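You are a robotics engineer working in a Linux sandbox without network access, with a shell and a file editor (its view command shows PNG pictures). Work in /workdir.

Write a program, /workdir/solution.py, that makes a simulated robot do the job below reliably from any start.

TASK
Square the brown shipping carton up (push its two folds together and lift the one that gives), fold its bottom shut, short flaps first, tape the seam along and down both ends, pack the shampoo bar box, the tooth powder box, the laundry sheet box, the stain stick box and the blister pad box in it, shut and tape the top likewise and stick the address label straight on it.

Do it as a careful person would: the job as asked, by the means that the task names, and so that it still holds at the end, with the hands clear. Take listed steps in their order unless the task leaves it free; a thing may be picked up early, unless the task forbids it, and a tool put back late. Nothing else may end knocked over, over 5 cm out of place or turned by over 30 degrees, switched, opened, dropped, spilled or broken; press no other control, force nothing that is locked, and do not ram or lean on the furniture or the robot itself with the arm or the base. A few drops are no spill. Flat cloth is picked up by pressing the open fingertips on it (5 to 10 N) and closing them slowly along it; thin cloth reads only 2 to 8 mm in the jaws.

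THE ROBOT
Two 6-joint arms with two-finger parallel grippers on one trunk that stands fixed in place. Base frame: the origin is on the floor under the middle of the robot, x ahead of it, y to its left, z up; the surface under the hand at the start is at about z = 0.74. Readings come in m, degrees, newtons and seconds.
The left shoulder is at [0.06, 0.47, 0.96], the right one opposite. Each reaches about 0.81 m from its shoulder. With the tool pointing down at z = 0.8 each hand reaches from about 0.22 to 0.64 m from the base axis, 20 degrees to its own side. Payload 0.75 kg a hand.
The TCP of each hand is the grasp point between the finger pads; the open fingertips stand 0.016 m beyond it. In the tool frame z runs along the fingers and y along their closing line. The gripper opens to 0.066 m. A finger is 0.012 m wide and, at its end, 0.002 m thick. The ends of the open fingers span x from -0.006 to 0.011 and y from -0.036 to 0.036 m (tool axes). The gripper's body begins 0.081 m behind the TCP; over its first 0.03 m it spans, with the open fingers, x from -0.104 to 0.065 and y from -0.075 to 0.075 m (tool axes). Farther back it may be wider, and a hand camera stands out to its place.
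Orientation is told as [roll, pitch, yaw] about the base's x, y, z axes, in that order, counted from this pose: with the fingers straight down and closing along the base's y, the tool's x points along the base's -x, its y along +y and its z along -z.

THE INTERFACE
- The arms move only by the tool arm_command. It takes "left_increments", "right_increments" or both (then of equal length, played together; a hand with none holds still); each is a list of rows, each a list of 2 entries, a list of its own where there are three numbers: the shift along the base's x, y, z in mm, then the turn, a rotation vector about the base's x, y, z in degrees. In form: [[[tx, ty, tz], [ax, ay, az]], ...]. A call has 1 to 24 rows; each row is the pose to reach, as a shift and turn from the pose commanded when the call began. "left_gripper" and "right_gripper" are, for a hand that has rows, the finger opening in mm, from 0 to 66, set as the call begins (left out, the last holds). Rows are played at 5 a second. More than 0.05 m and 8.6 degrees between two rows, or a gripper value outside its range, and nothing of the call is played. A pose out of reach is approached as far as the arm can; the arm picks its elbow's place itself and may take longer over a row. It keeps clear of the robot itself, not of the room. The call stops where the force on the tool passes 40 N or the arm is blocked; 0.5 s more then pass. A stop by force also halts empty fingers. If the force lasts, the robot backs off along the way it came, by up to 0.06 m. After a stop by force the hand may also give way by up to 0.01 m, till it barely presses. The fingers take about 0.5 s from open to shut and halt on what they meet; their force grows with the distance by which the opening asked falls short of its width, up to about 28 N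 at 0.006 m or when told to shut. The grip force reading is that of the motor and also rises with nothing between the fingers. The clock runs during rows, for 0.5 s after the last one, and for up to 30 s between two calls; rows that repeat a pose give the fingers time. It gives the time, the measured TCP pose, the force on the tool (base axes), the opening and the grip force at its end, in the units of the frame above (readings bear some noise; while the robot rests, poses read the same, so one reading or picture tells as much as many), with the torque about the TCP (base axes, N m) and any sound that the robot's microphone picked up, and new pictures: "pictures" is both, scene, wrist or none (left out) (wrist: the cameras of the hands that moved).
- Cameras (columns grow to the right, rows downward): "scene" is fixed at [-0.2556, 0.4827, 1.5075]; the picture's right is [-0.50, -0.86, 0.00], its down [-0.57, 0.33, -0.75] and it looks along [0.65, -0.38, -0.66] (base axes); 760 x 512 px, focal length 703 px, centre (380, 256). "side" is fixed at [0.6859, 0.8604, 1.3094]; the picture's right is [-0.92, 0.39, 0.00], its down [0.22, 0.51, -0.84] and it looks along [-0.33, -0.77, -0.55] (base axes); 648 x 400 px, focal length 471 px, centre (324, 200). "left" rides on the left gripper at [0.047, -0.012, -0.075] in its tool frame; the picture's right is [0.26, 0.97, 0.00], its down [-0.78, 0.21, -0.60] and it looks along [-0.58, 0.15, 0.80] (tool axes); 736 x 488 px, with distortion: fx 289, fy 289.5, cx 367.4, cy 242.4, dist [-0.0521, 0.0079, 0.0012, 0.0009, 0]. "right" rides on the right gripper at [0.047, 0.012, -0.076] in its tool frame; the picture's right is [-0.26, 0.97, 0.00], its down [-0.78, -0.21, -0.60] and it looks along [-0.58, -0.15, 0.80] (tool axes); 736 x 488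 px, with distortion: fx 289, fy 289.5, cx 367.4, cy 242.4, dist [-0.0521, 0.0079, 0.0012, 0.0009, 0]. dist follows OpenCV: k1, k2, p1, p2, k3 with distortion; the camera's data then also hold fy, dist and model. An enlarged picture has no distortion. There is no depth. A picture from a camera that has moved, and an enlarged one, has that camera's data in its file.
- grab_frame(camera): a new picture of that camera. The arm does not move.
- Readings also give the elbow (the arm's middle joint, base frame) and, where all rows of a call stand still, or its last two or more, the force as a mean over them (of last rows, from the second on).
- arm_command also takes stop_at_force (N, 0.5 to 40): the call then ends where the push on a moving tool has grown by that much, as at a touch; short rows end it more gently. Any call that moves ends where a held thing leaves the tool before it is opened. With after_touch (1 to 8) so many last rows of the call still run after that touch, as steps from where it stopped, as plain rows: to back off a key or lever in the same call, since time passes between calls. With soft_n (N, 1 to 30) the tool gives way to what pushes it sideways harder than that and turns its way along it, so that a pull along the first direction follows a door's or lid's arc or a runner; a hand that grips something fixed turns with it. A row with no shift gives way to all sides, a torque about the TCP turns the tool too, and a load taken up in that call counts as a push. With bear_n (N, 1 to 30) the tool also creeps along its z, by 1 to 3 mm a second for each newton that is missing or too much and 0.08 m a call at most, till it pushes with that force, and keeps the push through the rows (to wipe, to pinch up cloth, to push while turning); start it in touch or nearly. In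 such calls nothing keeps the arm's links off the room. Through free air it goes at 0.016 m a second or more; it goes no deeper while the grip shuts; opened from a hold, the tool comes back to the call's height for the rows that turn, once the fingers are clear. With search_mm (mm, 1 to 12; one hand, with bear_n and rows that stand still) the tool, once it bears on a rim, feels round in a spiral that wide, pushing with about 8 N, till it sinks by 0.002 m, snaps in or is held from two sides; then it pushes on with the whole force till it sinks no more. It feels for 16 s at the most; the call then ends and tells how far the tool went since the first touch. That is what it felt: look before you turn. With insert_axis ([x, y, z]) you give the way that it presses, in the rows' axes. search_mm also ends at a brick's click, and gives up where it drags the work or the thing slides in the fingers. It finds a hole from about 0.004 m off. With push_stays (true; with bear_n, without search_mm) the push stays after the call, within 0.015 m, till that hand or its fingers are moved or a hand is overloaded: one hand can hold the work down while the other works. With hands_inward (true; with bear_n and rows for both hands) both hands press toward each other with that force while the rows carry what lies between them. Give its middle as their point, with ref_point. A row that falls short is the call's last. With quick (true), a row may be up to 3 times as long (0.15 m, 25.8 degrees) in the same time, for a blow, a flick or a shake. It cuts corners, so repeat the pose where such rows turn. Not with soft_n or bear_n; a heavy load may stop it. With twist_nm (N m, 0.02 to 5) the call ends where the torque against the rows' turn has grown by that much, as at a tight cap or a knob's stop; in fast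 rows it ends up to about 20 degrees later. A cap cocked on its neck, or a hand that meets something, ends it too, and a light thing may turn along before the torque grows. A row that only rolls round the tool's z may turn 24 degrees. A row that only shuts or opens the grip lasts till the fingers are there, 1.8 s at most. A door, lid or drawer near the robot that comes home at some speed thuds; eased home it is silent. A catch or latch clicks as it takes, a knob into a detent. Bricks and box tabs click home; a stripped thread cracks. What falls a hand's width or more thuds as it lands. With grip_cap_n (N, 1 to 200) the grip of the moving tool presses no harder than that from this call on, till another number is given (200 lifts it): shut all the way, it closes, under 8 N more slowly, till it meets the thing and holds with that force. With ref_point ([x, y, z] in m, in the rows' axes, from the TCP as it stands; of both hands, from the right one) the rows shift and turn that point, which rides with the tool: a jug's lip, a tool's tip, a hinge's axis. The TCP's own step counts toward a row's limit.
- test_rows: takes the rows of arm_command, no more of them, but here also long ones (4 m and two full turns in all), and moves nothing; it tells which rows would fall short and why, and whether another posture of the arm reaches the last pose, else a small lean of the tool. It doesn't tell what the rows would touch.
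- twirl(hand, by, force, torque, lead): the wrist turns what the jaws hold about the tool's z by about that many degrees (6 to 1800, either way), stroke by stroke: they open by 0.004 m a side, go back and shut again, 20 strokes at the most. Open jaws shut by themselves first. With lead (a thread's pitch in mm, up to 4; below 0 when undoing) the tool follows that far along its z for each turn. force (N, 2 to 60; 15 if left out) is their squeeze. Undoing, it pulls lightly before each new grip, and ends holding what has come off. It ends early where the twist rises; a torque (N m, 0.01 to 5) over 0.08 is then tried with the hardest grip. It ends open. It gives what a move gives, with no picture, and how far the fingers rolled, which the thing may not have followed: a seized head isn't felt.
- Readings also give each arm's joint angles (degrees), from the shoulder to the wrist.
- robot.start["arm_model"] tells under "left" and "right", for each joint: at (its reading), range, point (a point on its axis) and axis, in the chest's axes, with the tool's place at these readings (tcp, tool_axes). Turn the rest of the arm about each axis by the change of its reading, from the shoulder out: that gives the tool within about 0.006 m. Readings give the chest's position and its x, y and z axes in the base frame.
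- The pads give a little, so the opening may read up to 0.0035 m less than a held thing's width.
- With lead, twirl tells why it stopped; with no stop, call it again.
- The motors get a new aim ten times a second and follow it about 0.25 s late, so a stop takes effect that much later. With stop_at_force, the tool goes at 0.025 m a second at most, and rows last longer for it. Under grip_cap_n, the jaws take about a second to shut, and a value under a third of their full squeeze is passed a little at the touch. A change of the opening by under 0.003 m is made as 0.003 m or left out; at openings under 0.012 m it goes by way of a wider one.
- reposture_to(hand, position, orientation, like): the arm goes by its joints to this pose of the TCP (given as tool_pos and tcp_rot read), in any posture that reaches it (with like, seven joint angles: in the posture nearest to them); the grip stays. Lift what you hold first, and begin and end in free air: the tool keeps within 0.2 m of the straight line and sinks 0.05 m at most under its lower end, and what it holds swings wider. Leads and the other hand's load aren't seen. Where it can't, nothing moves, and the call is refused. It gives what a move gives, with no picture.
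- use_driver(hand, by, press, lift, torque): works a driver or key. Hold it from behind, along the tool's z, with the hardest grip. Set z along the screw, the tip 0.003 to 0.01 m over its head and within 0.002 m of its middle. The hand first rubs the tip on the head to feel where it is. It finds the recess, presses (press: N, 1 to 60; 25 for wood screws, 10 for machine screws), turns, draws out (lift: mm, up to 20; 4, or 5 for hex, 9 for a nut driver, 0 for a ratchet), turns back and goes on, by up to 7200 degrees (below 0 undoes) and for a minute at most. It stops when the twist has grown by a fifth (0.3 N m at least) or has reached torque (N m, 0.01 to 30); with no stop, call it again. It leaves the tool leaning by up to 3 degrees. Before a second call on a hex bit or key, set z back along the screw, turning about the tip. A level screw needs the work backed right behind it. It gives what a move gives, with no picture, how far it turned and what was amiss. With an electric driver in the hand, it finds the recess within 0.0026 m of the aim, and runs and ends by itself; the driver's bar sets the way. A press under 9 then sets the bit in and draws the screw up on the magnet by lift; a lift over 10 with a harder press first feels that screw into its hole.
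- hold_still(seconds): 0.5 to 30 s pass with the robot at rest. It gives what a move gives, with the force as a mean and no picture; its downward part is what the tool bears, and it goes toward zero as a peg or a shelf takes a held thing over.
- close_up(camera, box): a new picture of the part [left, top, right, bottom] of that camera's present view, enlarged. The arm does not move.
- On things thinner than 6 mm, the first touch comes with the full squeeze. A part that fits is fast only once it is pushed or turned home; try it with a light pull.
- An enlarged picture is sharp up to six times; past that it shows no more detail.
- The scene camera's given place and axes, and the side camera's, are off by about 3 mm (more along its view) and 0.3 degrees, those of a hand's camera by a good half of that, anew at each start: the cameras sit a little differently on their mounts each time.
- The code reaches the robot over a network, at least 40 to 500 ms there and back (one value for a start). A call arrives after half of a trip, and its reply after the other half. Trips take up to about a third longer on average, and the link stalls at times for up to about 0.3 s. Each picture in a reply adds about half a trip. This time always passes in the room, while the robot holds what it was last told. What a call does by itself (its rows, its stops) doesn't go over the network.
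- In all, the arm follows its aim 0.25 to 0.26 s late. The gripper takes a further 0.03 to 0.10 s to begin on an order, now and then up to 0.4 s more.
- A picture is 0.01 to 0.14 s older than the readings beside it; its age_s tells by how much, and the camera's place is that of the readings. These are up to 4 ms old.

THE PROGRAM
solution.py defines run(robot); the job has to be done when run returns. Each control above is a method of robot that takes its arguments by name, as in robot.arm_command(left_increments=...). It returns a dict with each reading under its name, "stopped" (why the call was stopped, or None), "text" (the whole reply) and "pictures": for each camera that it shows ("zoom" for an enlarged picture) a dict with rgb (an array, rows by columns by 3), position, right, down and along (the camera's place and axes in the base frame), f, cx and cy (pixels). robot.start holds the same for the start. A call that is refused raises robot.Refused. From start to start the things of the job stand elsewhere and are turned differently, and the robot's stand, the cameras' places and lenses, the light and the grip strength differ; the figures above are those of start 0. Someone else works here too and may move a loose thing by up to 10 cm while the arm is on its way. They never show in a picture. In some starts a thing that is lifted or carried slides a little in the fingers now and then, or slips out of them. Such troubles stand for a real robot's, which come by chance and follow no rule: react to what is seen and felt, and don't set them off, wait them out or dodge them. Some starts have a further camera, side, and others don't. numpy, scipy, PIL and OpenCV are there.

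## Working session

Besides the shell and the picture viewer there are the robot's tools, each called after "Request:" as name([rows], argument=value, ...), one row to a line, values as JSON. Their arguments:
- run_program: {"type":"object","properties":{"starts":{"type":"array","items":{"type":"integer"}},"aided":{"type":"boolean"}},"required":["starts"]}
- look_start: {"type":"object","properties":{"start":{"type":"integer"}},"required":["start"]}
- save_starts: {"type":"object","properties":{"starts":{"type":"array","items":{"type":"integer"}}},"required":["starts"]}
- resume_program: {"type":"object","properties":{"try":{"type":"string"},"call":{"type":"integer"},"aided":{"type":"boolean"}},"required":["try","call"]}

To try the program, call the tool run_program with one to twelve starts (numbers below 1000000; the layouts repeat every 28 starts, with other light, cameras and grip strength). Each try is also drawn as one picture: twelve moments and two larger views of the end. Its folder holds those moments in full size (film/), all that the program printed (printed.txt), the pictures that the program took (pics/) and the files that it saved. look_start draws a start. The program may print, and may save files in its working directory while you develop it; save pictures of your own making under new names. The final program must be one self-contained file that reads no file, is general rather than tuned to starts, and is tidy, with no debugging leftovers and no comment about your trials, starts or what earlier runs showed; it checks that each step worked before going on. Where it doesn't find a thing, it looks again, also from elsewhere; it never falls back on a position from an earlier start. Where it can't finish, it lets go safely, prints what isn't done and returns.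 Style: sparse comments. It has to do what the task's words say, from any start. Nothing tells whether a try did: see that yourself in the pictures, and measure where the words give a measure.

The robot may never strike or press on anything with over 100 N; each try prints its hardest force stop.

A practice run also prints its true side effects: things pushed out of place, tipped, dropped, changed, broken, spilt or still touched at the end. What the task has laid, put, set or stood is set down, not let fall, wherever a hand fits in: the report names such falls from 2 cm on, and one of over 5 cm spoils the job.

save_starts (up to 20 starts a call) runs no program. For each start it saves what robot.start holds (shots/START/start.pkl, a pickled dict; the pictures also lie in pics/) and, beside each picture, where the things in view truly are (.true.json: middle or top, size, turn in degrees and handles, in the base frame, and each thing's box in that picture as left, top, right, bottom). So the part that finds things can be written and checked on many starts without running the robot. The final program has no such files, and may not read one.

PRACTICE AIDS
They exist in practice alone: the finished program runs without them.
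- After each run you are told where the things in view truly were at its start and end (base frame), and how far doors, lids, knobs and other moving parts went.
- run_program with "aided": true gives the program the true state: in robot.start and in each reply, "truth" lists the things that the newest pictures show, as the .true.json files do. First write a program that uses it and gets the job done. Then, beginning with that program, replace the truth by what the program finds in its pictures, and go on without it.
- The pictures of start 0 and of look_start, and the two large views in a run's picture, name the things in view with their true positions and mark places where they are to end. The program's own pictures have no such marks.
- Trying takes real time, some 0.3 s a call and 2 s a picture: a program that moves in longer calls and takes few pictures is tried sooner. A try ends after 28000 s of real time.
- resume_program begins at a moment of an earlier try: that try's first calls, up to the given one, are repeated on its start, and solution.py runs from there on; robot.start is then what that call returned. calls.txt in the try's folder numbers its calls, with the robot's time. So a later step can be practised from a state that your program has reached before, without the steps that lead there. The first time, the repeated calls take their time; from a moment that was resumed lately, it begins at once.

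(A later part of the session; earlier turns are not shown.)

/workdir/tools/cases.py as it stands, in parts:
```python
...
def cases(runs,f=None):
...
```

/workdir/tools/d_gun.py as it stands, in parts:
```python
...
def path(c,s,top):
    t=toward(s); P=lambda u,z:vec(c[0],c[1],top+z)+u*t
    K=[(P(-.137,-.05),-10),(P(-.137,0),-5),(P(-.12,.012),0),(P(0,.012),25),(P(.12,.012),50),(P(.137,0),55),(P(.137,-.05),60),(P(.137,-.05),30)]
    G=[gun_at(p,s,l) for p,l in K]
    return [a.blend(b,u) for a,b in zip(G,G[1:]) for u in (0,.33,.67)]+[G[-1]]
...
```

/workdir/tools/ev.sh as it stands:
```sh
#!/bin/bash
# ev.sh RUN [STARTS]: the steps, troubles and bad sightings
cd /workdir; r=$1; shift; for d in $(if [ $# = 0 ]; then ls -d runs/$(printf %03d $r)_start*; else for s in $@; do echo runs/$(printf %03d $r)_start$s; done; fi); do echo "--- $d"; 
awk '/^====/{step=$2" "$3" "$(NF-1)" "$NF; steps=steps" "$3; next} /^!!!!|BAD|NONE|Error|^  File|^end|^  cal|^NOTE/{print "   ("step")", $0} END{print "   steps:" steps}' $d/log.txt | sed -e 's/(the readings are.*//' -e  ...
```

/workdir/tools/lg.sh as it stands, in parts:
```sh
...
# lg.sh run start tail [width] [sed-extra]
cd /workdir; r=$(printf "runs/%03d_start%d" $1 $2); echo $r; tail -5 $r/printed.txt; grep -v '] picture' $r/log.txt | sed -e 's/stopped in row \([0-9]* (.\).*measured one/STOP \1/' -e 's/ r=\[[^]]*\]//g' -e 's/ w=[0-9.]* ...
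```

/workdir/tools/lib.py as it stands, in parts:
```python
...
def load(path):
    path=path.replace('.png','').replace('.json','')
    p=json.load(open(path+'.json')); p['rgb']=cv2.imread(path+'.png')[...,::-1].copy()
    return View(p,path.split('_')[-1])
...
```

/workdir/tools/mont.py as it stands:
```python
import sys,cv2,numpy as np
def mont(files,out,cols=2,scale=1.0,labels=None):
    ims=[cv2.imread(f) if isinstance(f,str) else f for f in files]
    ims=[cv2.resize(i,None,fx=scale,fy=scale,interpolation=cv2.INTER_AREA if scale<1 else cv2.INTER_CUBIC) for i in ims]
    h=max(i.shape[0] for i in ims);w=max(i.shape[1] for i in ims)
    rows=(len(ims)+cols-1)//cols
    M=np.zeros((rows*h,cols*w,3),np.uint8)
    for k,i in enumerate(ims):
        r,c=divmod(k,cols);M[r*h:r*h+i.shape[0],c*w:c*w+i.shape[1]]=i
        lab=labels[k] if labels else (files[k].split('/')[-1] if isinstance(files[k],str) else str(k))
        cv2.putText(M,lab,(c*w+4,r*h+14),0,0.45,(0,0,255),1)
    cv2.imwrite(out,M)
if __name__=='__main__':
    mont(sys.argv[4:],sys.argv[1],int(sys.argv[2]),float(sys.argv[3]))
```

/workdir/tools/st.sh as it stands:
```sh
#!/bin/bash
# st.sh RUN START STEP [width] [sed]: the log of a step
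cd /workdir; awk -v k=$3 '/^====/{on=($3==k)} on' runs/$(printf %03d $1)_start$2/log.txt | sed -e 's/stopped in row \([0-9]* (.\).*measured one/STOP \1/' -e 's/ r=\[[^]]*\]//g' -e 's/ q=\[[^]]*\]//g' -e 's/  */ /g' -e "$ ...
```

```bash
cd /workdir; W=150 tools/ev.sh 73 | grep -v -E 'packed|cal ' | cut -c1-170 | head -120
```

```text
--- runs/073_start161817
   ([25] 2 t=30 rt=108) NOTE pull stain stick left [634 80 756] 95
   ([441] 16 t=711 rt=2003) !!!! [451] pack the stain stick box: the stain stick box has been moved
   ([553] 21 t=886 rt=2511)   see find_held_gun NONE
   ([553] 21 t=886 rt=2511) NOTE tape .......
   ([553] 21 t=886 rt=2511) !!!! [624] tape the top's first half: the tape has a gap
   ([819] 25 t=1323 rt=4234) end 850 1353.8 4306.958822727203
   steps: 0 1 2 3 4 5 6 7 8 9 10 11 12 13 14 15 16 16 16 17 18 19 20 21 21 21 22 23 24 25
--- runs/073_start175953
   ([402] 16 t=603 rt=1781)   see find_box NONE
   ([666] 25 t=999 rt=3277) end 697 1028.3 3371.17249250412
   steps: 0 1 2 3 4 5 6 7 8 9 10 11 12 13 14 15 16 17 18 19 20 21 22 23 24 25
--- runs/073_start179066
   ([669] 25 t=1025 rt=3327) end 700 1054.1 3406.6018743515015
   steps: 0 1 2 3 4 5 6 7 8 9 10 11 12 13 14 15 16 17 18 19 20 21 22 23 24 25
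--- runs/073_start261851
   ([26] 2 t=31 rt=108) !!!! [31] make room: the shampoo bar box has been moved
   ([160] 8 t=265 rt=727) !!!! [171] tape the bottom's first half: the arms were stopped: stopped in row 6 (right hand): the held thing left the tool
   ([450] 16 t=733 rt=2085)   see find_box NONE
   ([714] 25 t=1166 rt=3637) end 745 1196.6 3739.094098806381
   steps: 0 1 2 2 2 3 4 5 6 7 8 8 8 9 10 11 12 13 14 15 16 17 18 19 20 21 22 23 24 25
--- runs/073_start534650
   ([291] 13 t=443 rt=1281) !!!! [300] pack the shampoo bar box: the shampoo bar box has been moved
   ([310] 13 t=466 rt=1329) !!!! [333] pack the shampoo bar box: something is in the left hand's way
   ([350] 13 t=530 rt=1510) !!!! [373] pack the shampoo bar box: something is in the left hand's way
   ([390] 13 t=594 rt=1794) !!!! [414] pack the shampoo bar box: something is in the left hand's way
   ([771] 25 t=1187 rt=3784) end 802 1216.8 3897.572530031204
   steps: 0 1 2 3 4 5 6 7 8 9 10 11 12 13 13 13 13 13 13 13 13 13 14 15 16 17 18 19 20 21 22 23 24 25
--- runs/073_start58000
   ([25] 2 t=27 rt=87) NOTE pull laundry sheet left [709 346 755] 50
   ([25] 2 t=27 rt=87) NOTE pull stain stick left [654 175 756] 80
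   ([168] 5 t=258 rt=714)   see find_carton NONE
   ([168] 5 t=258 rt=714)   see find_carton NONE
   ([189] 6 t=292 rt=783)   see find_carton NONE
   ([189] 6 t=292 rt=783)   see find_carton NONE
   ([189] 6 t=292 rt=783)   see find_carton NONE
   ([189] 6 t=292 rt=783) !!!! [215] bend the bottom's long flaps in: the carton is not to be seen where it should be
   ([215] 6 t=331 rt=903)   see find_carton NONE
   ([215] 6 t=331 rt=903)   see find_carton NONE
   ([215] 6 t=331 rt=903)   see find_carton NONE
   ([215] 6 t=331 rt=903) !!!! [235] recover: the carton is not to be seen where it should be
   ([235] 6 t=349 rt=946)   see find_carton NONE
   ([235] 6 t=349 rt=946)   see find_carton NONE
   ([235] 6 t=349 rt=946)   see find_carton NONE
   ([235] 6 t=349 rt=946) !!!! [255] recover: the carton is not to be seen where it should be
   ([255] 6 t=368 rt=988)   see find_carton NONE
   ([255] 6 t=368 rt=988)   see find_carton NONE
   ([255] 6 t=368 rt=988)   see find_carton NONE
   ([255] 6 t=368 rt=988) !!!! [275] recover: the carton is not to be seen where it should be
   ([275] 6 t=386 rt=1030)   see find_carton NONE
   ([275] 6 t=386 rt=1030)   see find_carton NONE
   ([275] 6 t=386 rt=1030)   see find_carton NONE
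   ([275] 6 t=386 rt=1030) !!!! [295] recover: the carton is not to be seen where it should be
   ([275] 6 t=386 rt=1030) end 301 413.0 1085.2990381717682
   steps: 0 1 2 3 4 5 6 6 6 6 6
--- runs/073_start625570
   ([16] 1 t=19 rt=56)   see find_box NONE
   ([16] 1 t=19 rt=56)   see find_box NONE
   ([16] 1 t=19 rt=56)   see find_box NONE
   ([16] 1 t=19 rt=56) !!!! [31] find the things: not found: stain stick
   ([687] 25 t=1162 rt=3590) end 718 1194.3 3685.6134445667267
   steps: 0 1 1 1 2 3 4 5 6 7 8 9 10 11 12 13 14 15 16 17 18 19 20 21 22 23 24 25
--- runs/073_start668756
   ([25] 2 t=26 rt=90) !!!! [31] make room: the shampoo bar box has been moved
   ([36] 2 t=48 rt=157)   see find_box NONE
   ([255] 10 t=384 rt=1058) !!!! [275] tape the bottom's second half: the arms were stopped: stopped in row 9 (right hand): the held thing left the to
   ([319] 10 t=461 rt=1246) NOTE tape ######.
   ([319] 10 t=461 rt=1246) !!!! [381] tape the bottom's second half: the tape has a gap
   ([503] 14 t=704 rt=2091) !!!! [517] pack the tooth powder box: the arms were stopped: stopped in row 3 (left hand): the held thing left the tool
   ([585] 16 t=808 rt=2382) !!!! [593] pack the stain stick box: the stain stick box is not where it was
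   ([603] 16 t=827 rt=2431) !!!! [610] pack the stain stick box: the stain stick box is not where it was
   ([620] 16 t=843 rt=2475) !!!! [626] pack the stain stick box: the stain stick box is not where it was
   ([636] 16 t=858 rt=2509) !!!! [643] pack the stain stick box: the stain stick box is not where it was
   ([653] 16 t=874 rt=2542) !!!! [660] pack the stain stick box: the stain stick box is not where it was
   ([653] 16 t=874 rt=2542) end 666 892.3 2570.5825896263123
   steps: 0 1 2 2 2 3 4 5 6 7 8 9 10 10 10 10 10 11 12 13 14 14 14 15 16 16 16 16 16 16 16 16 16
--- runs/073_start82264
   ([226] 10 t=353 rt=1013)   see find_gun NONE
   ([666] 25 t=1014 rt=3307) end 697 1042.2 3405.0445351600647
   steps: 0 1 2 3 4 5 6 7 8 9 10 11 12 13 14 15 16 17 18 19 20 21 22 23 24 25
--- runs/073_start827694
   ([24] 2 t=27 rt=95) NOTE pull laundry sheet left [602 71 755] 95
   ([678] 25 t=1021 rt=3296) end 709 1049.1 3377.936742067337
   steps: 0 1 2 3 4 5 6 7 8 9 10 11 12 13 14 15 16 17 18 19 20 21 22 23 24 25
--- runs/073_start863277
   ([660] 25 t=1019 rt=3253) end 691 1049.2 3350.1737926006317
   steps: 0 1 2 3 4 5 6 7 8 9 10 11 12 13 14 15 16 17 18 19 20 21 22 23 24 25
--- runs/073_start937190
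   ([690] 25 t=1000 rt=3184) end 721 1027.6 3274.0380115509033
   steps: 0 1 2 3 4 5 6 7 8 9 10 11 12 13 14 15 16 17 18 19 20 21 22 23 24 25
```

```bash
cd /workdir; for k in 3 4 5; do tools/st.sh 73 58000 $k 190 's/# .*||/||/; s/# .*//' | tail -22; done | cut -c1-190; tools/st.sh 73 58000 6 190 's/# .*||/||/; s/# .*//' | head -16
```

```text
[131] prise:8 | l [399 224 758] d=[-0.4 -1.9 -0.6] F=[-1 1 -5] w=60.0 | r [407 -210 768] d=[1.4 -2.6 -1.1] F=[1 0 -5] w=22.2 
[132] prise:9 | r [405 -206 771] d=[-0.4 1.5 1.8] F=[2 2 -4] w=22.2 
[133] prise:9 | r [408 -208 770] d=[2.3 -0.4 0.6] F=[0 0 4] w=22.2 
[134] prise:9 | r [405 -208 768] d=[-0.4 -0.9 -1.2] F=[-6 -4 2] w=22.2 
[135] prise:10 | l [401 216 757] d=[1.9 2.0 0.1] F=[-6 7 5] w=60.0 | r [404 -201 769] d=[-1.1 -0.2 -0.9] F=[-5 -4 2] w=22.2 
[136] prise:11 | l [399 214 757] d=[-0.3 -0.2 -0.7] F=[-6 11 6] w=60.0 | r [403 -201 768] d=[-2.3 0.7 -1.2] F=[-4 -10 0] w=24.0 
[137] prise:15 | l [398 214 756] d=[-1.1 0.2 -1.5] F=[-5 17 1] w=60.0 | r [405 -200 793] d=[-0.5 -1.4 -0.3] F=[0 -15 -5] w=24.8 
[138] prise:17 | l [398 213 756] d=[-1.1 -2.5 -1.4] F=[0 5 4] w=60.0 | r [406 -179 852] d=[0.8 -1.8 1.4] F=[0 -7 -3] w=23.5 
[139] raise_wall:8 | l [398 213 756] d=[-1.6 -0.0 -2.7] F=[-1 9 -8] w=60.0 
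[140] raise_wall:11 | l [397 188 758] d=[-3.2 1.0 -2.5] F=[-5 9 3] w=60.0 | r [404 -179 884] d=[-0.9 0.7 0.1] F=[0 -3 -4] w=23.0 
[141] raise_wall:11 | l [397 85 759] d=[-3.2 -1.6 -1.6] F=[-5 7 4] w=60.0 | r [403 -179 934] d=[-2.0 2.9 1.1] F=[8 5 1] w=22.5 
[142] raise_wall:15 | r [403 -179 935] d=[-2.1 2.1 1.6] F=[7 4 -1] w=22.5 
[143] raise_wall:16 | r [405 -180 934] d=[-0.4 1.8 3.6] F=[1 -1 8] w=22.2 
[144] raise_wall:16 | r [405 -178 934] d=[-0.5 3.7 6.6] F=[-1 -2 13] w=22.0 
[145] raise_wall:19 | r [404 -175 934] d=[-0.2 2.5 6.4] F=[-5 -5 7] w=22.0 
[146] raise_wall:20 | l [400 105 764] d=[-0.7 -1.7 0.1] F=[6 -6 -6] w=60.0 
[147] raise_wall:21 | l [401 221 951] d=[2.0 -1.7 0.6] F=[1 0 -5] w=60.0 
[148] raise_wall:23 | r [404 -38 888] d=[0.9 3.5 12.8] F=[-6 -10 11] w=22.0 
[149] raise_wall:24 | r [405 -146 942] d=[0.4 0.8 0.5] F=[7 7 -1] w=22.2 
[150] raise_wall:25 | r [404 -208 1022] d=[-0.8 -1.2 -0.3] F=[1 1 -5] w=22.2 
[151] see_carton:2 | l [343 211 1037] d=[1.7 -1.1 2.3] F=[7 -1 -1] w=66.0 | r [341 -348 1036] d=[-0.8 0.3 1.3] F=[8 0 -1] w=66.0 
 see find_carton [403, -70, 825]/-89 corner 73 flaps [1, 0, 0, -1]
==== [155] 4 stand it on end t=233 rt=661
[157] stand:11 | r [236 -98 1042] d=[-1.0 1.0 2.6] F=[0 0 3] w=55.0 
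[158] stand:12 | r [285 -97 916] d=[-1.8 0.7 2.7] F=[-2 -5 2] w=55.0 
[159] stand:13 | r [287 -98 932] d=[-0.1 0.2 2.9] F=[-1 -2 -6] w=3.0 
[160] stand:20 | r [394 -26 1059] d=[-1.5 -0.6 -1.2] F=[-7 -10 -5] w=2.5 
[161] stand:21 | r [486 -28 1006] d=[1.1 -2.7 8.6] F=[-11 -11 0] w=2.5 
[162] stand:22 | r [486 -28 998] d=[1.4 -2.6 1.0] F=[-12 -11 -5] w=39.8 
[163] stand:23 | r [483 -75 1039] d=[-1.5 0.0 1.6] F=[14 11 2] w=39.8 
[164] see_carton:2 | l [342 279 1088] d=[0.4 -1.2 0.8] F=[1 -1 -6] w=66.0 | r [341 -279 1089] d=[-1.1 0.7 1.5] F=[8 2 2] w=65.8 
 see find_carton [393, -5, 877]/-89 corner 71 flaps [0, 2, 4, 1]
==== [168] 5 fold the bottom's short flaps t=258 rt=714
[170] fold_short:4 | l [391 127 1068] d=[-1.2 -0.9 0.4] F=[-6 4 -3] w=32.0 | r [393 -138 1069] d=[-0.2 -0.5 1.0] F=[-5 -5 -1] w=31.8 
[171] fold_short:5 | l [391 127 1007] d=[-1.5 -1.6 -0.4] F=[-1 1 2] w=32.0 | r [392 -137 1009] d=[-0.9 0.8 1.0] F=[1 0 4] w=31.8 
[172] fold_short:6 | l [397 66 987] d=[10.3 9.2 7.3] F=[-3 10 10] w=32.0 | r [414 -80 992] d=[16.1 -13.5 11.9] F=[-5 -12 8] w=32.0 
[173] fold_short:7 | l [411 55 965] d=[24.4 5.1 39.1] F=[3 6 26] w=30.0 | r [424 -67 969] d=[25.9 -7.3 43.2] F=[6 -2 34] w=29.5 
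[174] fold_short:8 | l [387 57 1071] d=[0.3 0.5 1.1] F=[-8 8 -6] w=32.0 | r [400 -69 1067] d=[1.3 -2.5 -2.5] F=[-6 -7 -5] w=31.8 
[175] see_carton:2 | l [333 274 1090] d=[0.3 -1.3 2.7] F=[6 -3 3] w=66.0 | r [332 -285 1088] d=[-1.1 -0.8 0.9] F=[6 1 1] w=65.8 
 see find_carton NONE
[180] see_carton:2 | l [404 304 1138] d=[1.7 -1.1 1.1] F=[-6 0 -6] w=66.0 | r [401 -315 1137] d=[-1.3 -0.7 -0.1] F=[-8 0 -4] w=65.8 
 see find_carton NONE
[185] see_carton:2 | l [282 215 1188] d=[-0.6 -0.4 0.8] F=[3 -4 5] w=66.0 | r [283 -225 1188] d=[-0.1 -0.7 0.5] F=[6 1 4] w=65.8 
 see find_carton [380, -12, 877]/-79 corner 82 flaps [-8, 42, -10, 56]
==== [189] 6 bend the bottom's long flaps in t=292 rt=783
[191] break_long:5 | l [430 84 1036] d=[-0.0 -1.6 1.0] F=[-6 4 -2] w=66.0 | r [330 -106 1041] d=[-1.0 0.1 1.5] F=[1 -1 3] w=65.8 
[192] break_long:7 | l [442 90 957] d=[12.2 4.9 12.3] F=[3 3 10] w=66.0 | r [332 -102 964] d=[1.5 4.3 14.8] F=[-2 -3 14] w=65.3 
[193] break_long:8 | l [446 89 958] d=[16.0 6.8 21.1] F=[2 2 20] w=63.8 | r [335 -98 970] d=[2.1 4.7 29.0] F=[-6 -11 33] w=66.0 
[194] break_long:11 | l [435 83 968] d=[12.7 10.0 -2.1] F=[4 3 6] w=64.8 | r [337 -99 975] d=[-4.5 -4.2 -12.4] F=[-7 -6 -2] w=65.5 
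[195] break_long:11 | l [425 77 979] d=[12.1 8.8 2.2] F=[5 0 10] w=63.8 | r [346 -92 980] d=[-6.5 -2.2 -12.0] F=[-8 -5 0] w=65.8 
[196] break_long:11 | l [411 70 984] d=[11.7 6.1 5.5] F=[9 -2 10] w=64.0 | r [358 -88 982] d=[-7.6 -0.8 -10.0] F=[-8 -4 1] w=65.8 
[197] break_long:13 | l [409 70 981] d=[8.7 3.1 6.8] F=[4 -2 14] w=53.7 | r [362 -92 979] d=[-4.0 -1.9 -8.3] F=[1 0 3] w=55.8 
[198] break_long:13 | l [406 71 978] d=[6.3 1.4 8.0] F=[5 -4 16] w=51.2 | r [363 -95 975] d=[-3.1 -2.8 -8.4] F=[2 0 3] w=45.7 
[199] break_long:14 | l [412 69 979] d=[3.3 2.3 -3.1] F=[-5 3 -1] w=66.0 | r [357 -88 997] d=[-0.3 0.3 0.7] F=[-1 0 -5] w=65.8 
[200] break_long:15 | l [399 156 1017] d=[1.8 -0.7 -1.0] F=[8 -4 -3] w=66.0 | r [369 -179 1021] d=[0.2 0.1 1.1] F=[7 4 0] w=65.8 
[201] see_carton:2 | l [323 266 1088] d=[2.2 -2.4 1.5] F=[7 -1 0] w=66.0 | r [319 -292 1088] d=[-1.0 -0.3 1.1] F=[6 2 1] w=65.8 
 see find_carton NONE
[206] see_carton:2 | l [390 298 1137] d=[-0.0 -0.3 0.3] F=[-7 -1 -3] w=66.0 | r [389 -323 1139] d=[-1.4 -1.2 1.5] F=[-7 1 -6] w=65.8 
 see find_carton NONE
[211] see_carton:2 | l [269 208 1190] d=[-1.0 -0.7 3.4] F=[5 -2 4] w=66.0 | r [270 -233 1189] d=[-0.4 -0.8 1.7] F=[5 4 6] w=65.8 
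```

```bash
cd /workdir; for s in 82264 827694 161817 863277 175953 179066 261851 937190 625570 668756 534650; do echo $s $(tools/st.sh 73 $s 4 190 | grep see\ find | tail -1); tools/st.sh 73 $s 5 190 's/# .*||/||/; s/# .*//' | grep -E 'fold_short:[67]|see f' | sed 's/w=[0-9.]*//g' | head -3; done; ls runs/073_start58000/pics | sed -n '/^2[0-9][0-9].*png/p' | tr '\n' ' '; python - <<'EOF'
import pickle
c=pickle.load(open('/workdir/runs/073_start58000/cases.pkl','rb'))
for x in c:
    if x['step'] in (4,5): print(x['f'],x['step'],[(v['n'],v['name']) for v in x['views']])
EOF
```

```text
82264 see find_carton [366, -3, 877]/-90 corner 71 flaps [1, 3, 3, 0]
[122] fold_short:6 | l [371 67 982] d=[9.3 8.4 2.6] F=[2 2 8]  | r [381 -72 984] d=[9.9 -7.4 3.9] F=[-3 -9 3]  
[123] fold_short:7 | l [367 53 934] d=[5.4 1.2 7.9] F=[4 1 12]  | r [375 -57 932] d=[4.1 1.2 6.1] F=[1 0 8]  
 see find_carton [366, -4, 877]/-89 corner 86 flaps [-1, 56, -1, 56]
827694 see find_carton [368, -4, 877]/-90 corner 72 flaps [0, 3, 2, 1]
[138] fold_short:6 | l [373 64 984] d=[10.4 7.1 4.1] F=[2 4 7]  | r [383 -74 983] d=[10.4 -8.0 3.0] F=[-6 -9 1]  
[139] fold_short:7 | l [372 53 935] d=[9.1 2.3 8.9] F=[1 3 10]  | r [379 -60 932] d=[6.4 -0.7 6.3] F=[1 2 11]  
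 see find_carton [368, -5, 877]/-91 corner 88 flaps [-1, 57, 0, 57]
161817 see find_carton [361, -3, 877]/-90 corner 71 flaps [0, 1, 2, 0]
[158] fold_short:6 | l [368 66 984] d=[11.8 7.5 4.2] F=[1 5 9]  | r [377 -74 983] d=[11.5 -9.4 3.1] F=[-4 -11 3]  
[159] fold_short:7 | l [365 53 936] d=[9.2 1.3 10.0] F=[4 1 16]  | r [369 -59 930] d=[3.2 -1.2 4.0] F=[1 1 8]  
 see find_carton [359, -5, 877]/-88 corner 87 flaps [-2, 56, -1, 56]
863277 see find_carton [403, -4, 877]/-89 corner 73 flaps [1, 1, 2, 0]
[112] fold_short:6 | l [406 65 983] d=[7.8 7.8 3.3] F=[2 2 8]  | r [419 -74 985] d=[10.6 -8.1 5.6] F=[-5 -8 3]  
[113] fold_short:7 | l [403 53 931] d=[5.2 2.6 5.0] F=[4 0 9]  | r [414 -59 932] d=[5.7 -0.6 6.4] F=[2 0 11]  
 see find_carton [406, -3, 877]/-91 corner 87 flaps [-1, 57, -1, 58]
175953 see find_carton [364, 3, 877]/-89 corner 72 flaps [0, 1, 2, 0]
[125] fold_short:6 | l [369 71 984] d=[10.3 6.9 4.3] F=[2 4 7]  | r [378 -66 984] d=[9.0 -6.6 4.7] F=[-2 -8 4]  
[126] fold_short:7 | l [367 58 934] d=[8.9 1.1 8.4] F=[5 1 14]  | r [374 -52 934] d=[4.5 0.4 8.3] F=[1 0 12]  
 see find_carton [367, 4, 877]/-91 corner 87 flaps [-1, 56, 0, 56]
179066 see find_carton [368, -3, 877]/-89 corner 71 flaps [1, 1, 2, 2]
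[129] fold_short:6 | l [373 67 983] d=[10.5 8.4 3.8] F=[-1 7 8]  | r [385 -73 986] d=[10.8 -7.9 5.9] F=[-4 -10 3]  
[130] fold_short:7 | l [371 54 933] d=[8.6 2.3 7.7] F=[5 1 14]  | r [378 -57 932] d=[4.0 0.3 6.3] F=[1 0 9]  
 see find_carton [367, -3, 877]/-88 corner 88 flaps [-1, 56, 0, 56]
261851 see find_carton [370, -5, 877]/-90 corner 72 flaps [0, 1, 1, -1]
[125] fold_short:6 | l [376 65 983] d=[10.9 8.1 3.5] F=[0 5 6]  | r [384 -73 983] d=[9.4 -7.4 3.8] F=[-5 -9 2]  
[126] fold_short:7 | l [375 53 936] d=[9.5 2.5 10.7] F=[4 3 17]  | r [378 -60 931] d=[3.3 -0.3 5.5] F=[-1 -2 9]  
 see find_carton [371, -3, 877]/-88 corner 86 flaps [-1, 56, -1, 55]
937190 see find_carton [366, 1, 877]/-89 corner 70 flaps [0, 1, 2, -1]
[129] fold_short:6 | l [367 69 981] d=[6.3 6.9 1.1] F=[0 6 6]  | r [380 -66 982] d=[8.8 -5.2 2.5] F=[-5 -10 2]  
[130] fold_short:7 | l [365 57 931] d=[4.7 1.2 5.5] F=[4 -1 12]  | r [377 -54 932] d=[5.6 0.1 6.8] F=[0 0 10]  
 see find_carton [369, 3, 877]/-90 corner 87 flaps [-1, 56, -1, 57]
625570 see find_carton [371, -3, 877]/-90 corner 72 flaps [0, 1, 1, -1]
[150] fold_short:6 | l [373 65 981] d=[7.0 5.8 1.8] F=[2 4 7]  | r [385 -70 983] d=[9.2 -5.8 3.8] F=[-5 -10 4]  
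[151] fold_short:7 | l [371 54 930] d=[4.6 1.7 4.2] F=[3 0 8]  | r [381 -56 932] d=[4.5 1.1 6.3] F=[0 -1 10]  
 see find_carton [372, -3, 877]/-90 corner 87 flaps [-1, 56, -1, 59]
668756 see find_carton [375, -5, 877]/-91 corner 72 flaps [1, 2, 1, 0]
[148] fold_short:6 | l [382 66 984] d=[10.9 9.1 4.2] F=[1 4 8]  | r [389 -76 985] d=[11.4 -9.4 5.5] F=[-5 -10 3]  
[149] fold_short:7 | l [379 53 935] d=[8.4 2.7 9.5] F=[5 0 16]  | r [383 -60 929] d=[4.3 -0.8 3.7] F=[0 0 8]  
 see find_carton [373, -5, 877]/-89 corner 87 flaps [-1, 57, 0, 55]
534650 see find_carton [369, -9, 877]/-90 corner 72 flaps [0, 2, 1, 1]
[93] fold_short:6 | l [376 60 982] d=[12.1 7.8 2.4] F=[-2 8 6]  | r [383 -79 983] d=[9.2 -7.9 3.5] F=[-6 -12 2]  
[94] fold_short:7 | l [372 47 933] d=[7.9 1.7 7.5] F=[2 2 11]  | r [377 -64 933] d=[3.0 0.5 7.2] F=[0 1 10]  
 see find_carton [368, -11, 877]/-90 corner 87 flaps [-2, 56, 0, 57]
203_zoom.png 204_zoom.png 205_left.png 206_right.png 209_zoom.png 210_zoom.png 211_left.png 212_right.png 214_zoom.png 215_zoom.png 216_left.png 217_right.png 232_zoom.png 233_zoom.png 234_left.png 235_right.png 237_zoom.png 238_zoom.png 239_left.png 240_right.png 242_zoom.png 243_zoom.png 244_left.png 245_right.png 246_scene.png 247_side.png 252_zoom.png 253_zoom.png 254_left.png 255_right.png 257_zoom.png 258_zoom.png 259_left.png 260_right.png 262_zoom.png 263_zoom.png 264_left.png 265_right.png 266_scene.png 267_side.png 272_zoom.png 273_zoom.png 274_left.png 275_right.png 277_zoom.png 278_zoom.png 279_left.png 280_right.png 282_zoom.png 283_zoom.png 284_left.png 285_right.png 286_scene.png 287_side.png 292_zoom.png 293_zoom.png 294_left.png 295_right.png 297_zoom.png 298_zoom.png 299_left.png find_carton 4 [(165, 'scene'), (166, 'side'), (167, 'left'), (168, 'right')]
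find_carton 5 [(176, 'scene'), (177, 'side'), (178, 'left'), (179, 'right')]
find_carton 5 [(181, 'scene'), (182, 'side'), (183, 'left'), (184, 'right')]
find_carton 5 [(186, 'scene'), (187, 'side'), (188, 'left'), (189, 'right')]
```

```bash
cd /workdir; python - <<'EOF'
import pickle,glob,os
d='runs/073_start58000/pics/'
fs=sorted(glob.glob(d+'*.png'))
print([os.path.basename(f)[:-4] for f in fs if 160<int(os.path.basename(f)[:3])<205])
EOF
ls runs/073_start58000/film; grep -n -E '^ ?(16[5-9]|17[0-9])[ :.]' runs/073_start58000/calls.txt | cut -c1-120
```

```text
['176_zoom', '177_zoom', '178_left', '179_right', '191_zoom', '192_zoom', '193_left', '194_right', '203_zoom', '204_zoom']
00_0s.png
01_16s.png
02_50s.png
03_77s.png
04_97s.png
05_122s.png
06_153s.png
07_183s.png
08_228s.png
09_286s.png
10_352s.png
11_413s.png
165:165 258.3 s close_up
166:166 258.5 s close_up
167:167 258.7 s grab_frame
168:168 259.2 s grab_frame
169:169 265.2 s arm_command
170:170 269.1 s arm_command
171:171 270.7 s arm_command
172:172 273.8 s arm_command
173:173 276.3 s arm_command
174:174 278.6 s arm_command
175:175 281.8 s arm_command
176:176 281.9 s close_up
177:177 282.1 s close_up
178:178 282.4 s grab_frame
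179:179 282.6 s grab_frame
```

```bash
cd /workdir; d=runs/073_start58000; python tools/mont.py view/m.png 3 0.7 $d/pics/176_zoom.png $d/pics/177_zoom.png $d/pics/178_left.png $d/pics/191_zoom.png $d/pics/192_zoom.png $d/pics/193_left.png $d/film/09_286s.png $d/pics/203_zoom.png $d/pics/204_zoom.png
```

```text
(no output)
```

View /workdir/view/m.png

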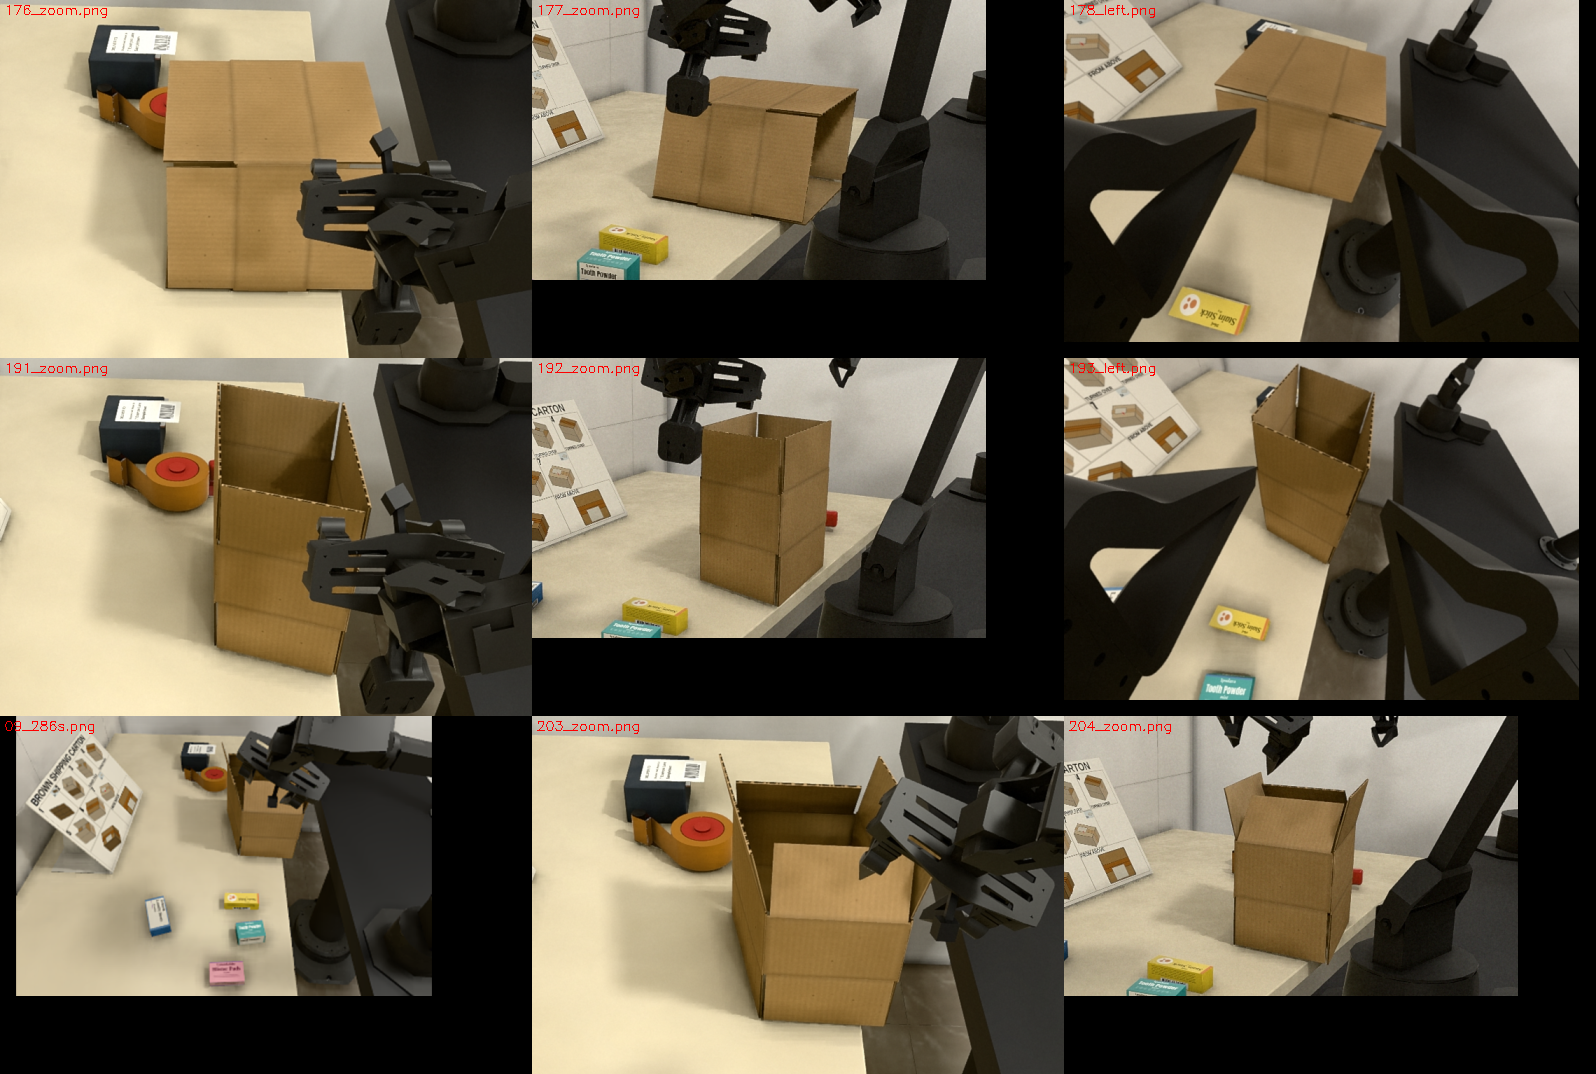

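```bash
cd /workdir; python - <<'EOF'
import pickle,glob,numpy as np
for d in sorted(glob.glob('runs/073_*')+glob.glob('runs/069_*')+glob.glob('runs/068_*')):
    S=pickle.load(open(d+'/states.pkl','rb'))
    st=[s for n,s in sorted(S.items()) if s['own'].get('k0')==5]
    if not st: continue
    o=st[0]['own']
    e=o['edge'][1]; p=np.array(e['p'][1]); R=np.array(e['R'][1]); pl=np.array(o['place'][1]['p'][1]); c=np.array(o['carton'][1]['pose'][1]['p'][1])
    n=int(d.split('start')[1])
    print(d[5:], 'layout',n%28,'edge %.3f yaw %.0f'%(p[0],np.degrees(np.arctan2(R[1,0],R[0,0]))),'place %.3f %.3f'%tuple(pl[:2]),'carton %.3f'%c[0], 'clear %.0f'%(1000*(c[0]-p[0]-0.0885)))
EOF
```

```text
068_start175041 layout 13 edge 0.252 yaw 0 place 0.370 0.000 carton 0.377 clear 37
068_start249364 layout 24 edge 0.216 yaw 0 place 0.370 0.000 carton 0.369 clear 65
068_start388059 layout 7 edge 0.220 yaw 0 place 0.370 0.000 carton 0.368 clear 59
068_start470874 layout 26 edge 0.220 yaw 0 place 0.370 0.010 carton 0.368 clear 60
068_start54817 layout 21 edge 0.304 yaw 0 place 0.406 0.020 carton 0.402 clear 10
068_start827613 layout 17 edge 0.228 yaw 0 place 0.370 0.000 carton 0.368 clear 52
068_start869392 layout 20 edge 0.220 yaw 1 place 0.370 0.000 carton 0.369 clear 60
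068_start898035 layout 19 edge 0.356 yaw 0 place 0.458 0.024 carton 0.458 clear 13
068_start911920 layout 16 edge 0.204 yaw 0 place 0.370 0.000 carton 0.368 clear 76
069_start10 layout 10 edge 0.260 yaw 0 place 0.370 0.040 carton 0.362 clear 13
069_start118605 layout 25 edge 0.256 yaw 0 place 0.370 0.000 carton 0.368 clear 24
069_start175041 layout 13 edge 0.252 yaw 0 place 0.370 0.000 carton 0.372 clear 32
069_start2 layout 2 edge 0.228 yaw 0 place 0.370 0.000 carton 0.372 clear 56
069_start219183 layout 27 edge 0.208 yaw 0 place 0.370 0.030 carton 0.364 clear 67
069_start23 layout 23 edge 0.224 yaw 0 place 0.370 0.000 carton 0.367 clear 54
069_start249364 layout 24 edge 0.216 yaw 0 place 0.370 0.000 carton 0.367 clear 63
069_start388059 layout 7 edge 0.220 yaw 0 place 0.370 0.000 carton 0.365 clear 57
069_start470874 layout 26 edge 0.220 yaw 0 place 0.370 0.010 carton 0.369 clear 61
069_start54817 layout 21 edge 0.304 yaw 0 place 0.406 0.020 carton 0.402 clear 9
069_start699399 layout 15 edge 0.248 yaw 0 place 0.370 0.040 carton 0.368 clear 32
069_start898035 layout 19 edge 0.356 yaw 0 place 0.458 0.024 carton 0.459 clear 15
073_start161817 layout 5 edge 0.216 yaw 1 place 0.370 0.000 carton 0.361 clear 56
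073_start175953 layout 1 edge 0.220 yaw 0 place 0.370 0.000 carton 0.364 clear 55
073_start179066 layout 6 edge 0.204 yaw 0 place 0.370 0.000 carton 0.368 clear 75
073_start261851 layout 23 edge 0.208 yaw 0 place 0.370 0.000 carton 0.370 clear 74
073_start534650 layout 18 edge 0.224 yaw 0 place 0.370 0.000 carton 0.369 clear 56
073_start58000 layout 12 edge 0.300 yaw -1 place 0.402 0.000 carton 0.393 clear 4
073_start625570 layout 22 edge 0.260 yaw 0 place 0.370 0.000 carton 0.371 clear 23
073_start668756 layout 4 edge 0.252 yaw 0 place 0.370 0.000 carton 0.375 clear 34
073_start82264 layout 0 edge 0.220 yaw 0 place 0.370 0.000 carton 0.366 clear 58
073_start827694 layout 14 edge 0.228 yaw 0 place 0.370 0.000 carton 0.368 clear 51
073_start863277 layout 9 edge 0.304 yaw 0 place 0.406 0.000 carton 0.403 clear 11
073_start937190 layout 2 edge 0.224 yaw 0 place 0.370 0.000 carton 0.366 clear 53<stdin>:3: DeprecationWarning: Pickle, copy, and deepcopy support will be removed from itertools in Python 3.14.
```

```bash
cd /workdir; d=runs/073_start58000; python tools/mont.py view/m.png 3 0.75 $d/pics/203_zoom.png $d/pics/204_zoom.png $d/pics/205_left.png $d/pics/206_right.png $d/pics/214_zoom.png $d/pics/215_zoom.png $d/pics/216_left.png $d/pics/217_right.png $d/pics/194_right.png
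```

```text
(no output)
```

View /workdir/view/m.png

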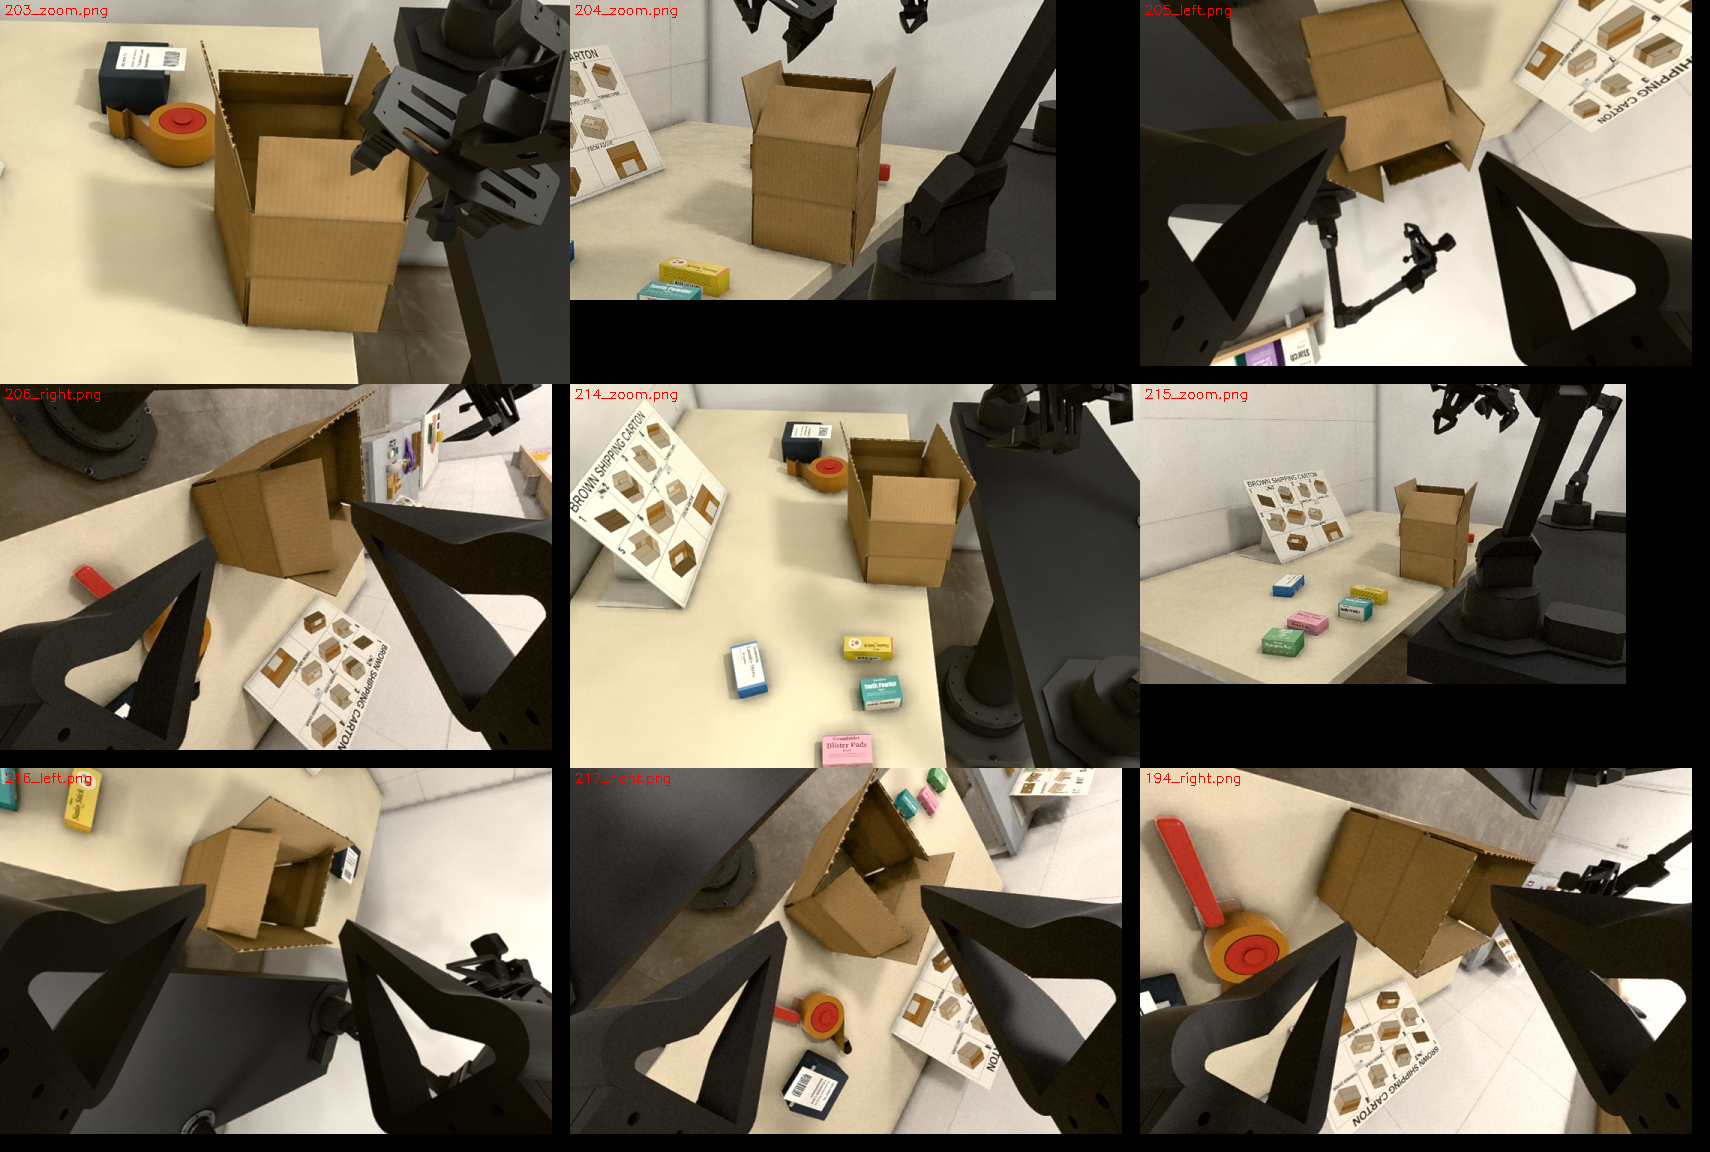

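```bash
cd /workdir; tools/st.sh 73 668756 16 170 's/# .*||/||/; s/# .*//' | head -32; grep -n "see find_box" runs/073_start668756/log.txt | head -20; tools/st.sh 73 534650 13 170 's/# .*||/||/; s/# .*//' | sed -n '18,44p'
```

```text
==== [585] 16 pack the stain stick box t=808 rt=2382
[589] find_boxes:6 | l [328 330 1039] d=[-2.6 -0.1 -0.9] F=[6 -4 3] w=66.0 
 see find_box [427, 347, 755]/74
 see find_box [530, 234, 756]/-6
[591] pick:6 | l [547 230 871] d=[-0.7 -2.7 -0.8] F=[-11 5 0] w=66.0 
[592] pick:7 | l [549 234 873] d=[1.5 1.4 0.9] F=[14 -6 -1] w=66.0 
 see find_box [515, 236, 757]/-6
!!!! [593] pack the stain stick box: the stain stick box is not where it was
==== [593] 16 recover t=818 rt=2408
[596] back_off:2 | l [548 234 873] d=[0.7 2.0 1.2] F=[14 -6 -1] w=66.0 | r [315 -261 999] d=[-2.5 -1.0 -3.3] F=[0 0 -1] w=65.8 
[597] open_free_hands:3 | l [548 235 873] d=[0.9 2.5 1.1] F=[14 -7 -2] w=49.9 | r [315 -261 999] d=[-2.5 -1.2 -3.4] F=[1 0 -1] w=49.7 
[598] back_off:14 | l [539 240 1013] d=[0.2 3.3 0.9] F=[-14 6 -4] w=49.9 | r [306 -278 1099] d=[0.6 0.3 -0.6] F=[1 1 -4] w=49.7 
[599] see_carton:2 | l [323 298 1002] d=[0.0 -0.4 -0.5] F=[8 0 1] w=66.0 | r [322 -261 1004] d=[-0.3 0.2 1.0] F=[1 -1 3] w=65.8 
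 see find_carton [382, 19, 793]/-90 corner 89 flaps [0, 0, 2, 5]
==== [603] 16 pack the stain stick box t=827 rt=2431
[606] find_boxes:6 | l [329 330 1041] d=[-0.7 0.2 1.0] F=[-1 2 -5] w=66.0 
 see find_box [428, 347, 755]/73
 see find_box [530, 234, 756]/-6
[608] pick:6 | l [547 234 871] d=[-0.9 1.3 -1.2] F=[-12 4 0] w=66.0 
[609] pick:7 | l [549 232 872] d=[1.0 -0.5 0.4] F=[-12 6 0] w=66.0 
 see find_box [518, 236, 757]/-6
!!!! [610] pack the stain stick box: the stain stick box is not where it was
==== [610] 16 recover t=834 rt=2452
[613] back_off:2 | l [549 232 873] d=[1.3 -0.7 0.6] F=[-12 5 0] w=66.0 | r [322 -261 1002] d=[-0.8 0.3 -0.5] F=[0 -1 2] w=65.8 
[614] open_free_hands:3 | l [549 231 872] d=[1.3 -1.1 0.3] F=[-11 5 -1] w=49.9 | r [322 -261 1002] d=[-0.3 0.3 -0.2] F=[0 -2 3] w=49.7 
[615] back_off:14 | l [538 237 1011] d=[-0.3 -0.5 -0.7] F=[-14 7 -6] w=49.9 | r [310 -280 1101] d=[-0.2 -0.1 1.1] F=[0 0 -4] w=49.7 
[616] see_carton:2 | l [322 296 1003] d=[-0.3 -2.5 -0.3] F=[7 -1 1] w=66.0 | r [321 -261 1002] d=[-0.7 0.0 -0.5] F=[0 -2 4] w=65.8 
 see find_carton [382, 19, 793]/-90 corner 89 flaps [0, -1, 2, 5]
==== [620] 16 pack the stain stick box t=843 rt=2475
[623] find_boxes:6 | l [329 331 1041] d=[-1.5 0.8 0.6] F=[0 1 -4] w=66.0 
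 see find_box [427, 347, 755]/73
 see find_box [530, 234, 756]/-6
13:  see find_box [342, 209, 757]/7
14:  see find_box [338, 332, 758]/1
15:  see find_box [427, 346, 755]/73
16:  see find_box [530, 235, 756]/-6
17:  see find_box [639, 185, 753]/98
21:  see find_box [341, 210, 757]/8
33:  see find_box [410, 251, 757]/8
34:  see find_box [338, 331, 758]/1
35:  see find_box [428, 347, 755]/73
36:  see find_box [530, 234, 756]/-6
37:  see find_box [653, 203, 753]/-173
41:  see find_box [408, 251, 757]/9
56:  see find_box [472, 559, 757]/9
57:  see find_box [338, 331, 758]/2
58:  see find_box [428, 346, 755]/74
59:  see find_box [531, 234, 756]/-6
60:  see find_box NONE
62:  see find_box [470, 557, 757]/10
63:  see find_box [337, 331, 758]/2
64:  see find_box [427, 346, 755]/74
[305] back_off:14 | l [366 280 978] d=[-2.1 0.4 -1.8] F=[0 0 -4] w=49.6 | r [307 -279 1100] d=[-1.1 0.0 0.2] F=[1 1 -5] w=49.6 
[306] see_carton:2 | l [316 300 1003] d=[1.0 0.3 0.0] F=[7 -1 0] w=65.6 | r [315 -259 1004] d=[0.4 0.5 1.7] F=[2 0 5] w=65.6 
 see find_carton [374, 18, 793]/-90 corner 89 flaps [0, 5, 2, 3]
==== [310] 13 pack the shampoo bar box t=466 rt=1329
[314] find_boxes:6 | l [330 330 1040] d=[0.2 0.1 -0.4] F=[-5 3 -4] w=65.6 
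 see find_box [272, 353, 757]/133
 see find_box [343, 442, 758]/129
 see find_box [481, 439, 755]/35
 see find_box [474, 268, 756]/-8
 see find_box [620, 266, 753]/138
[316] pick:6 | l [302 320 871] d=[0.8 -1.0 -0.2] F=[1 -1 4] w=65.6 
 see find_box [272, 351, 757]/133
[318] pick:10 | l [289 333 809] d=[0.5 -0.3 0.8] F=[2 -1 4] w=65.6 
 share still_there 0.00
 share still_there 0.96
[320] pick:13 | l [279 340 766] d=[-0.6 -1.8 0.2] F=[2 -2 3] w=65.6 
[321] pick:14 | l [278 341 765] d=[-1.4 -0.8 -1.0] F=[-2 1 4] w=49.2 
[322] pick:18 | l [280 341 821] d=[0.2 -0.5 0.3] F=[0 0 -7] w=49.2 
[323] stow:9 | l [281 342 969] d=[0.9 0.3 -0.6] F=[0 0 -5] w=49.2 
[325] stow:10 | l [403 -19 979] d=[2.5 -0.7 -1.2] F=[-6 10 -2] w=49.2 
[326] stow:11 | l [400 -20 978] d=[-0.1 -1.8 -2.4] F=[9 -14 -1] w=49.2 
 see find_carton [374, 5, 793]/-90 corner 93 flaps [2, 7, 1, 1]
[331] stow:14 | l [398 -32 864] d=[-1.2 0.2 -1.4] F=[1 0 2] w=49.2 
[332] stow:15 | l [401 -32 820] d=[-0.7 -0.4 -0.3] F=[0 -1 3] w=49.2 
[333] set_down:1 | l [401 -43 814] d=[-1.3 -11.3 21.1] F=[-2 1 14] w=49.2 
!!!! [333] pack the shampoo bar box: something is in the left hand's way
==== [333] 13 recover t=505 rt=1416
```

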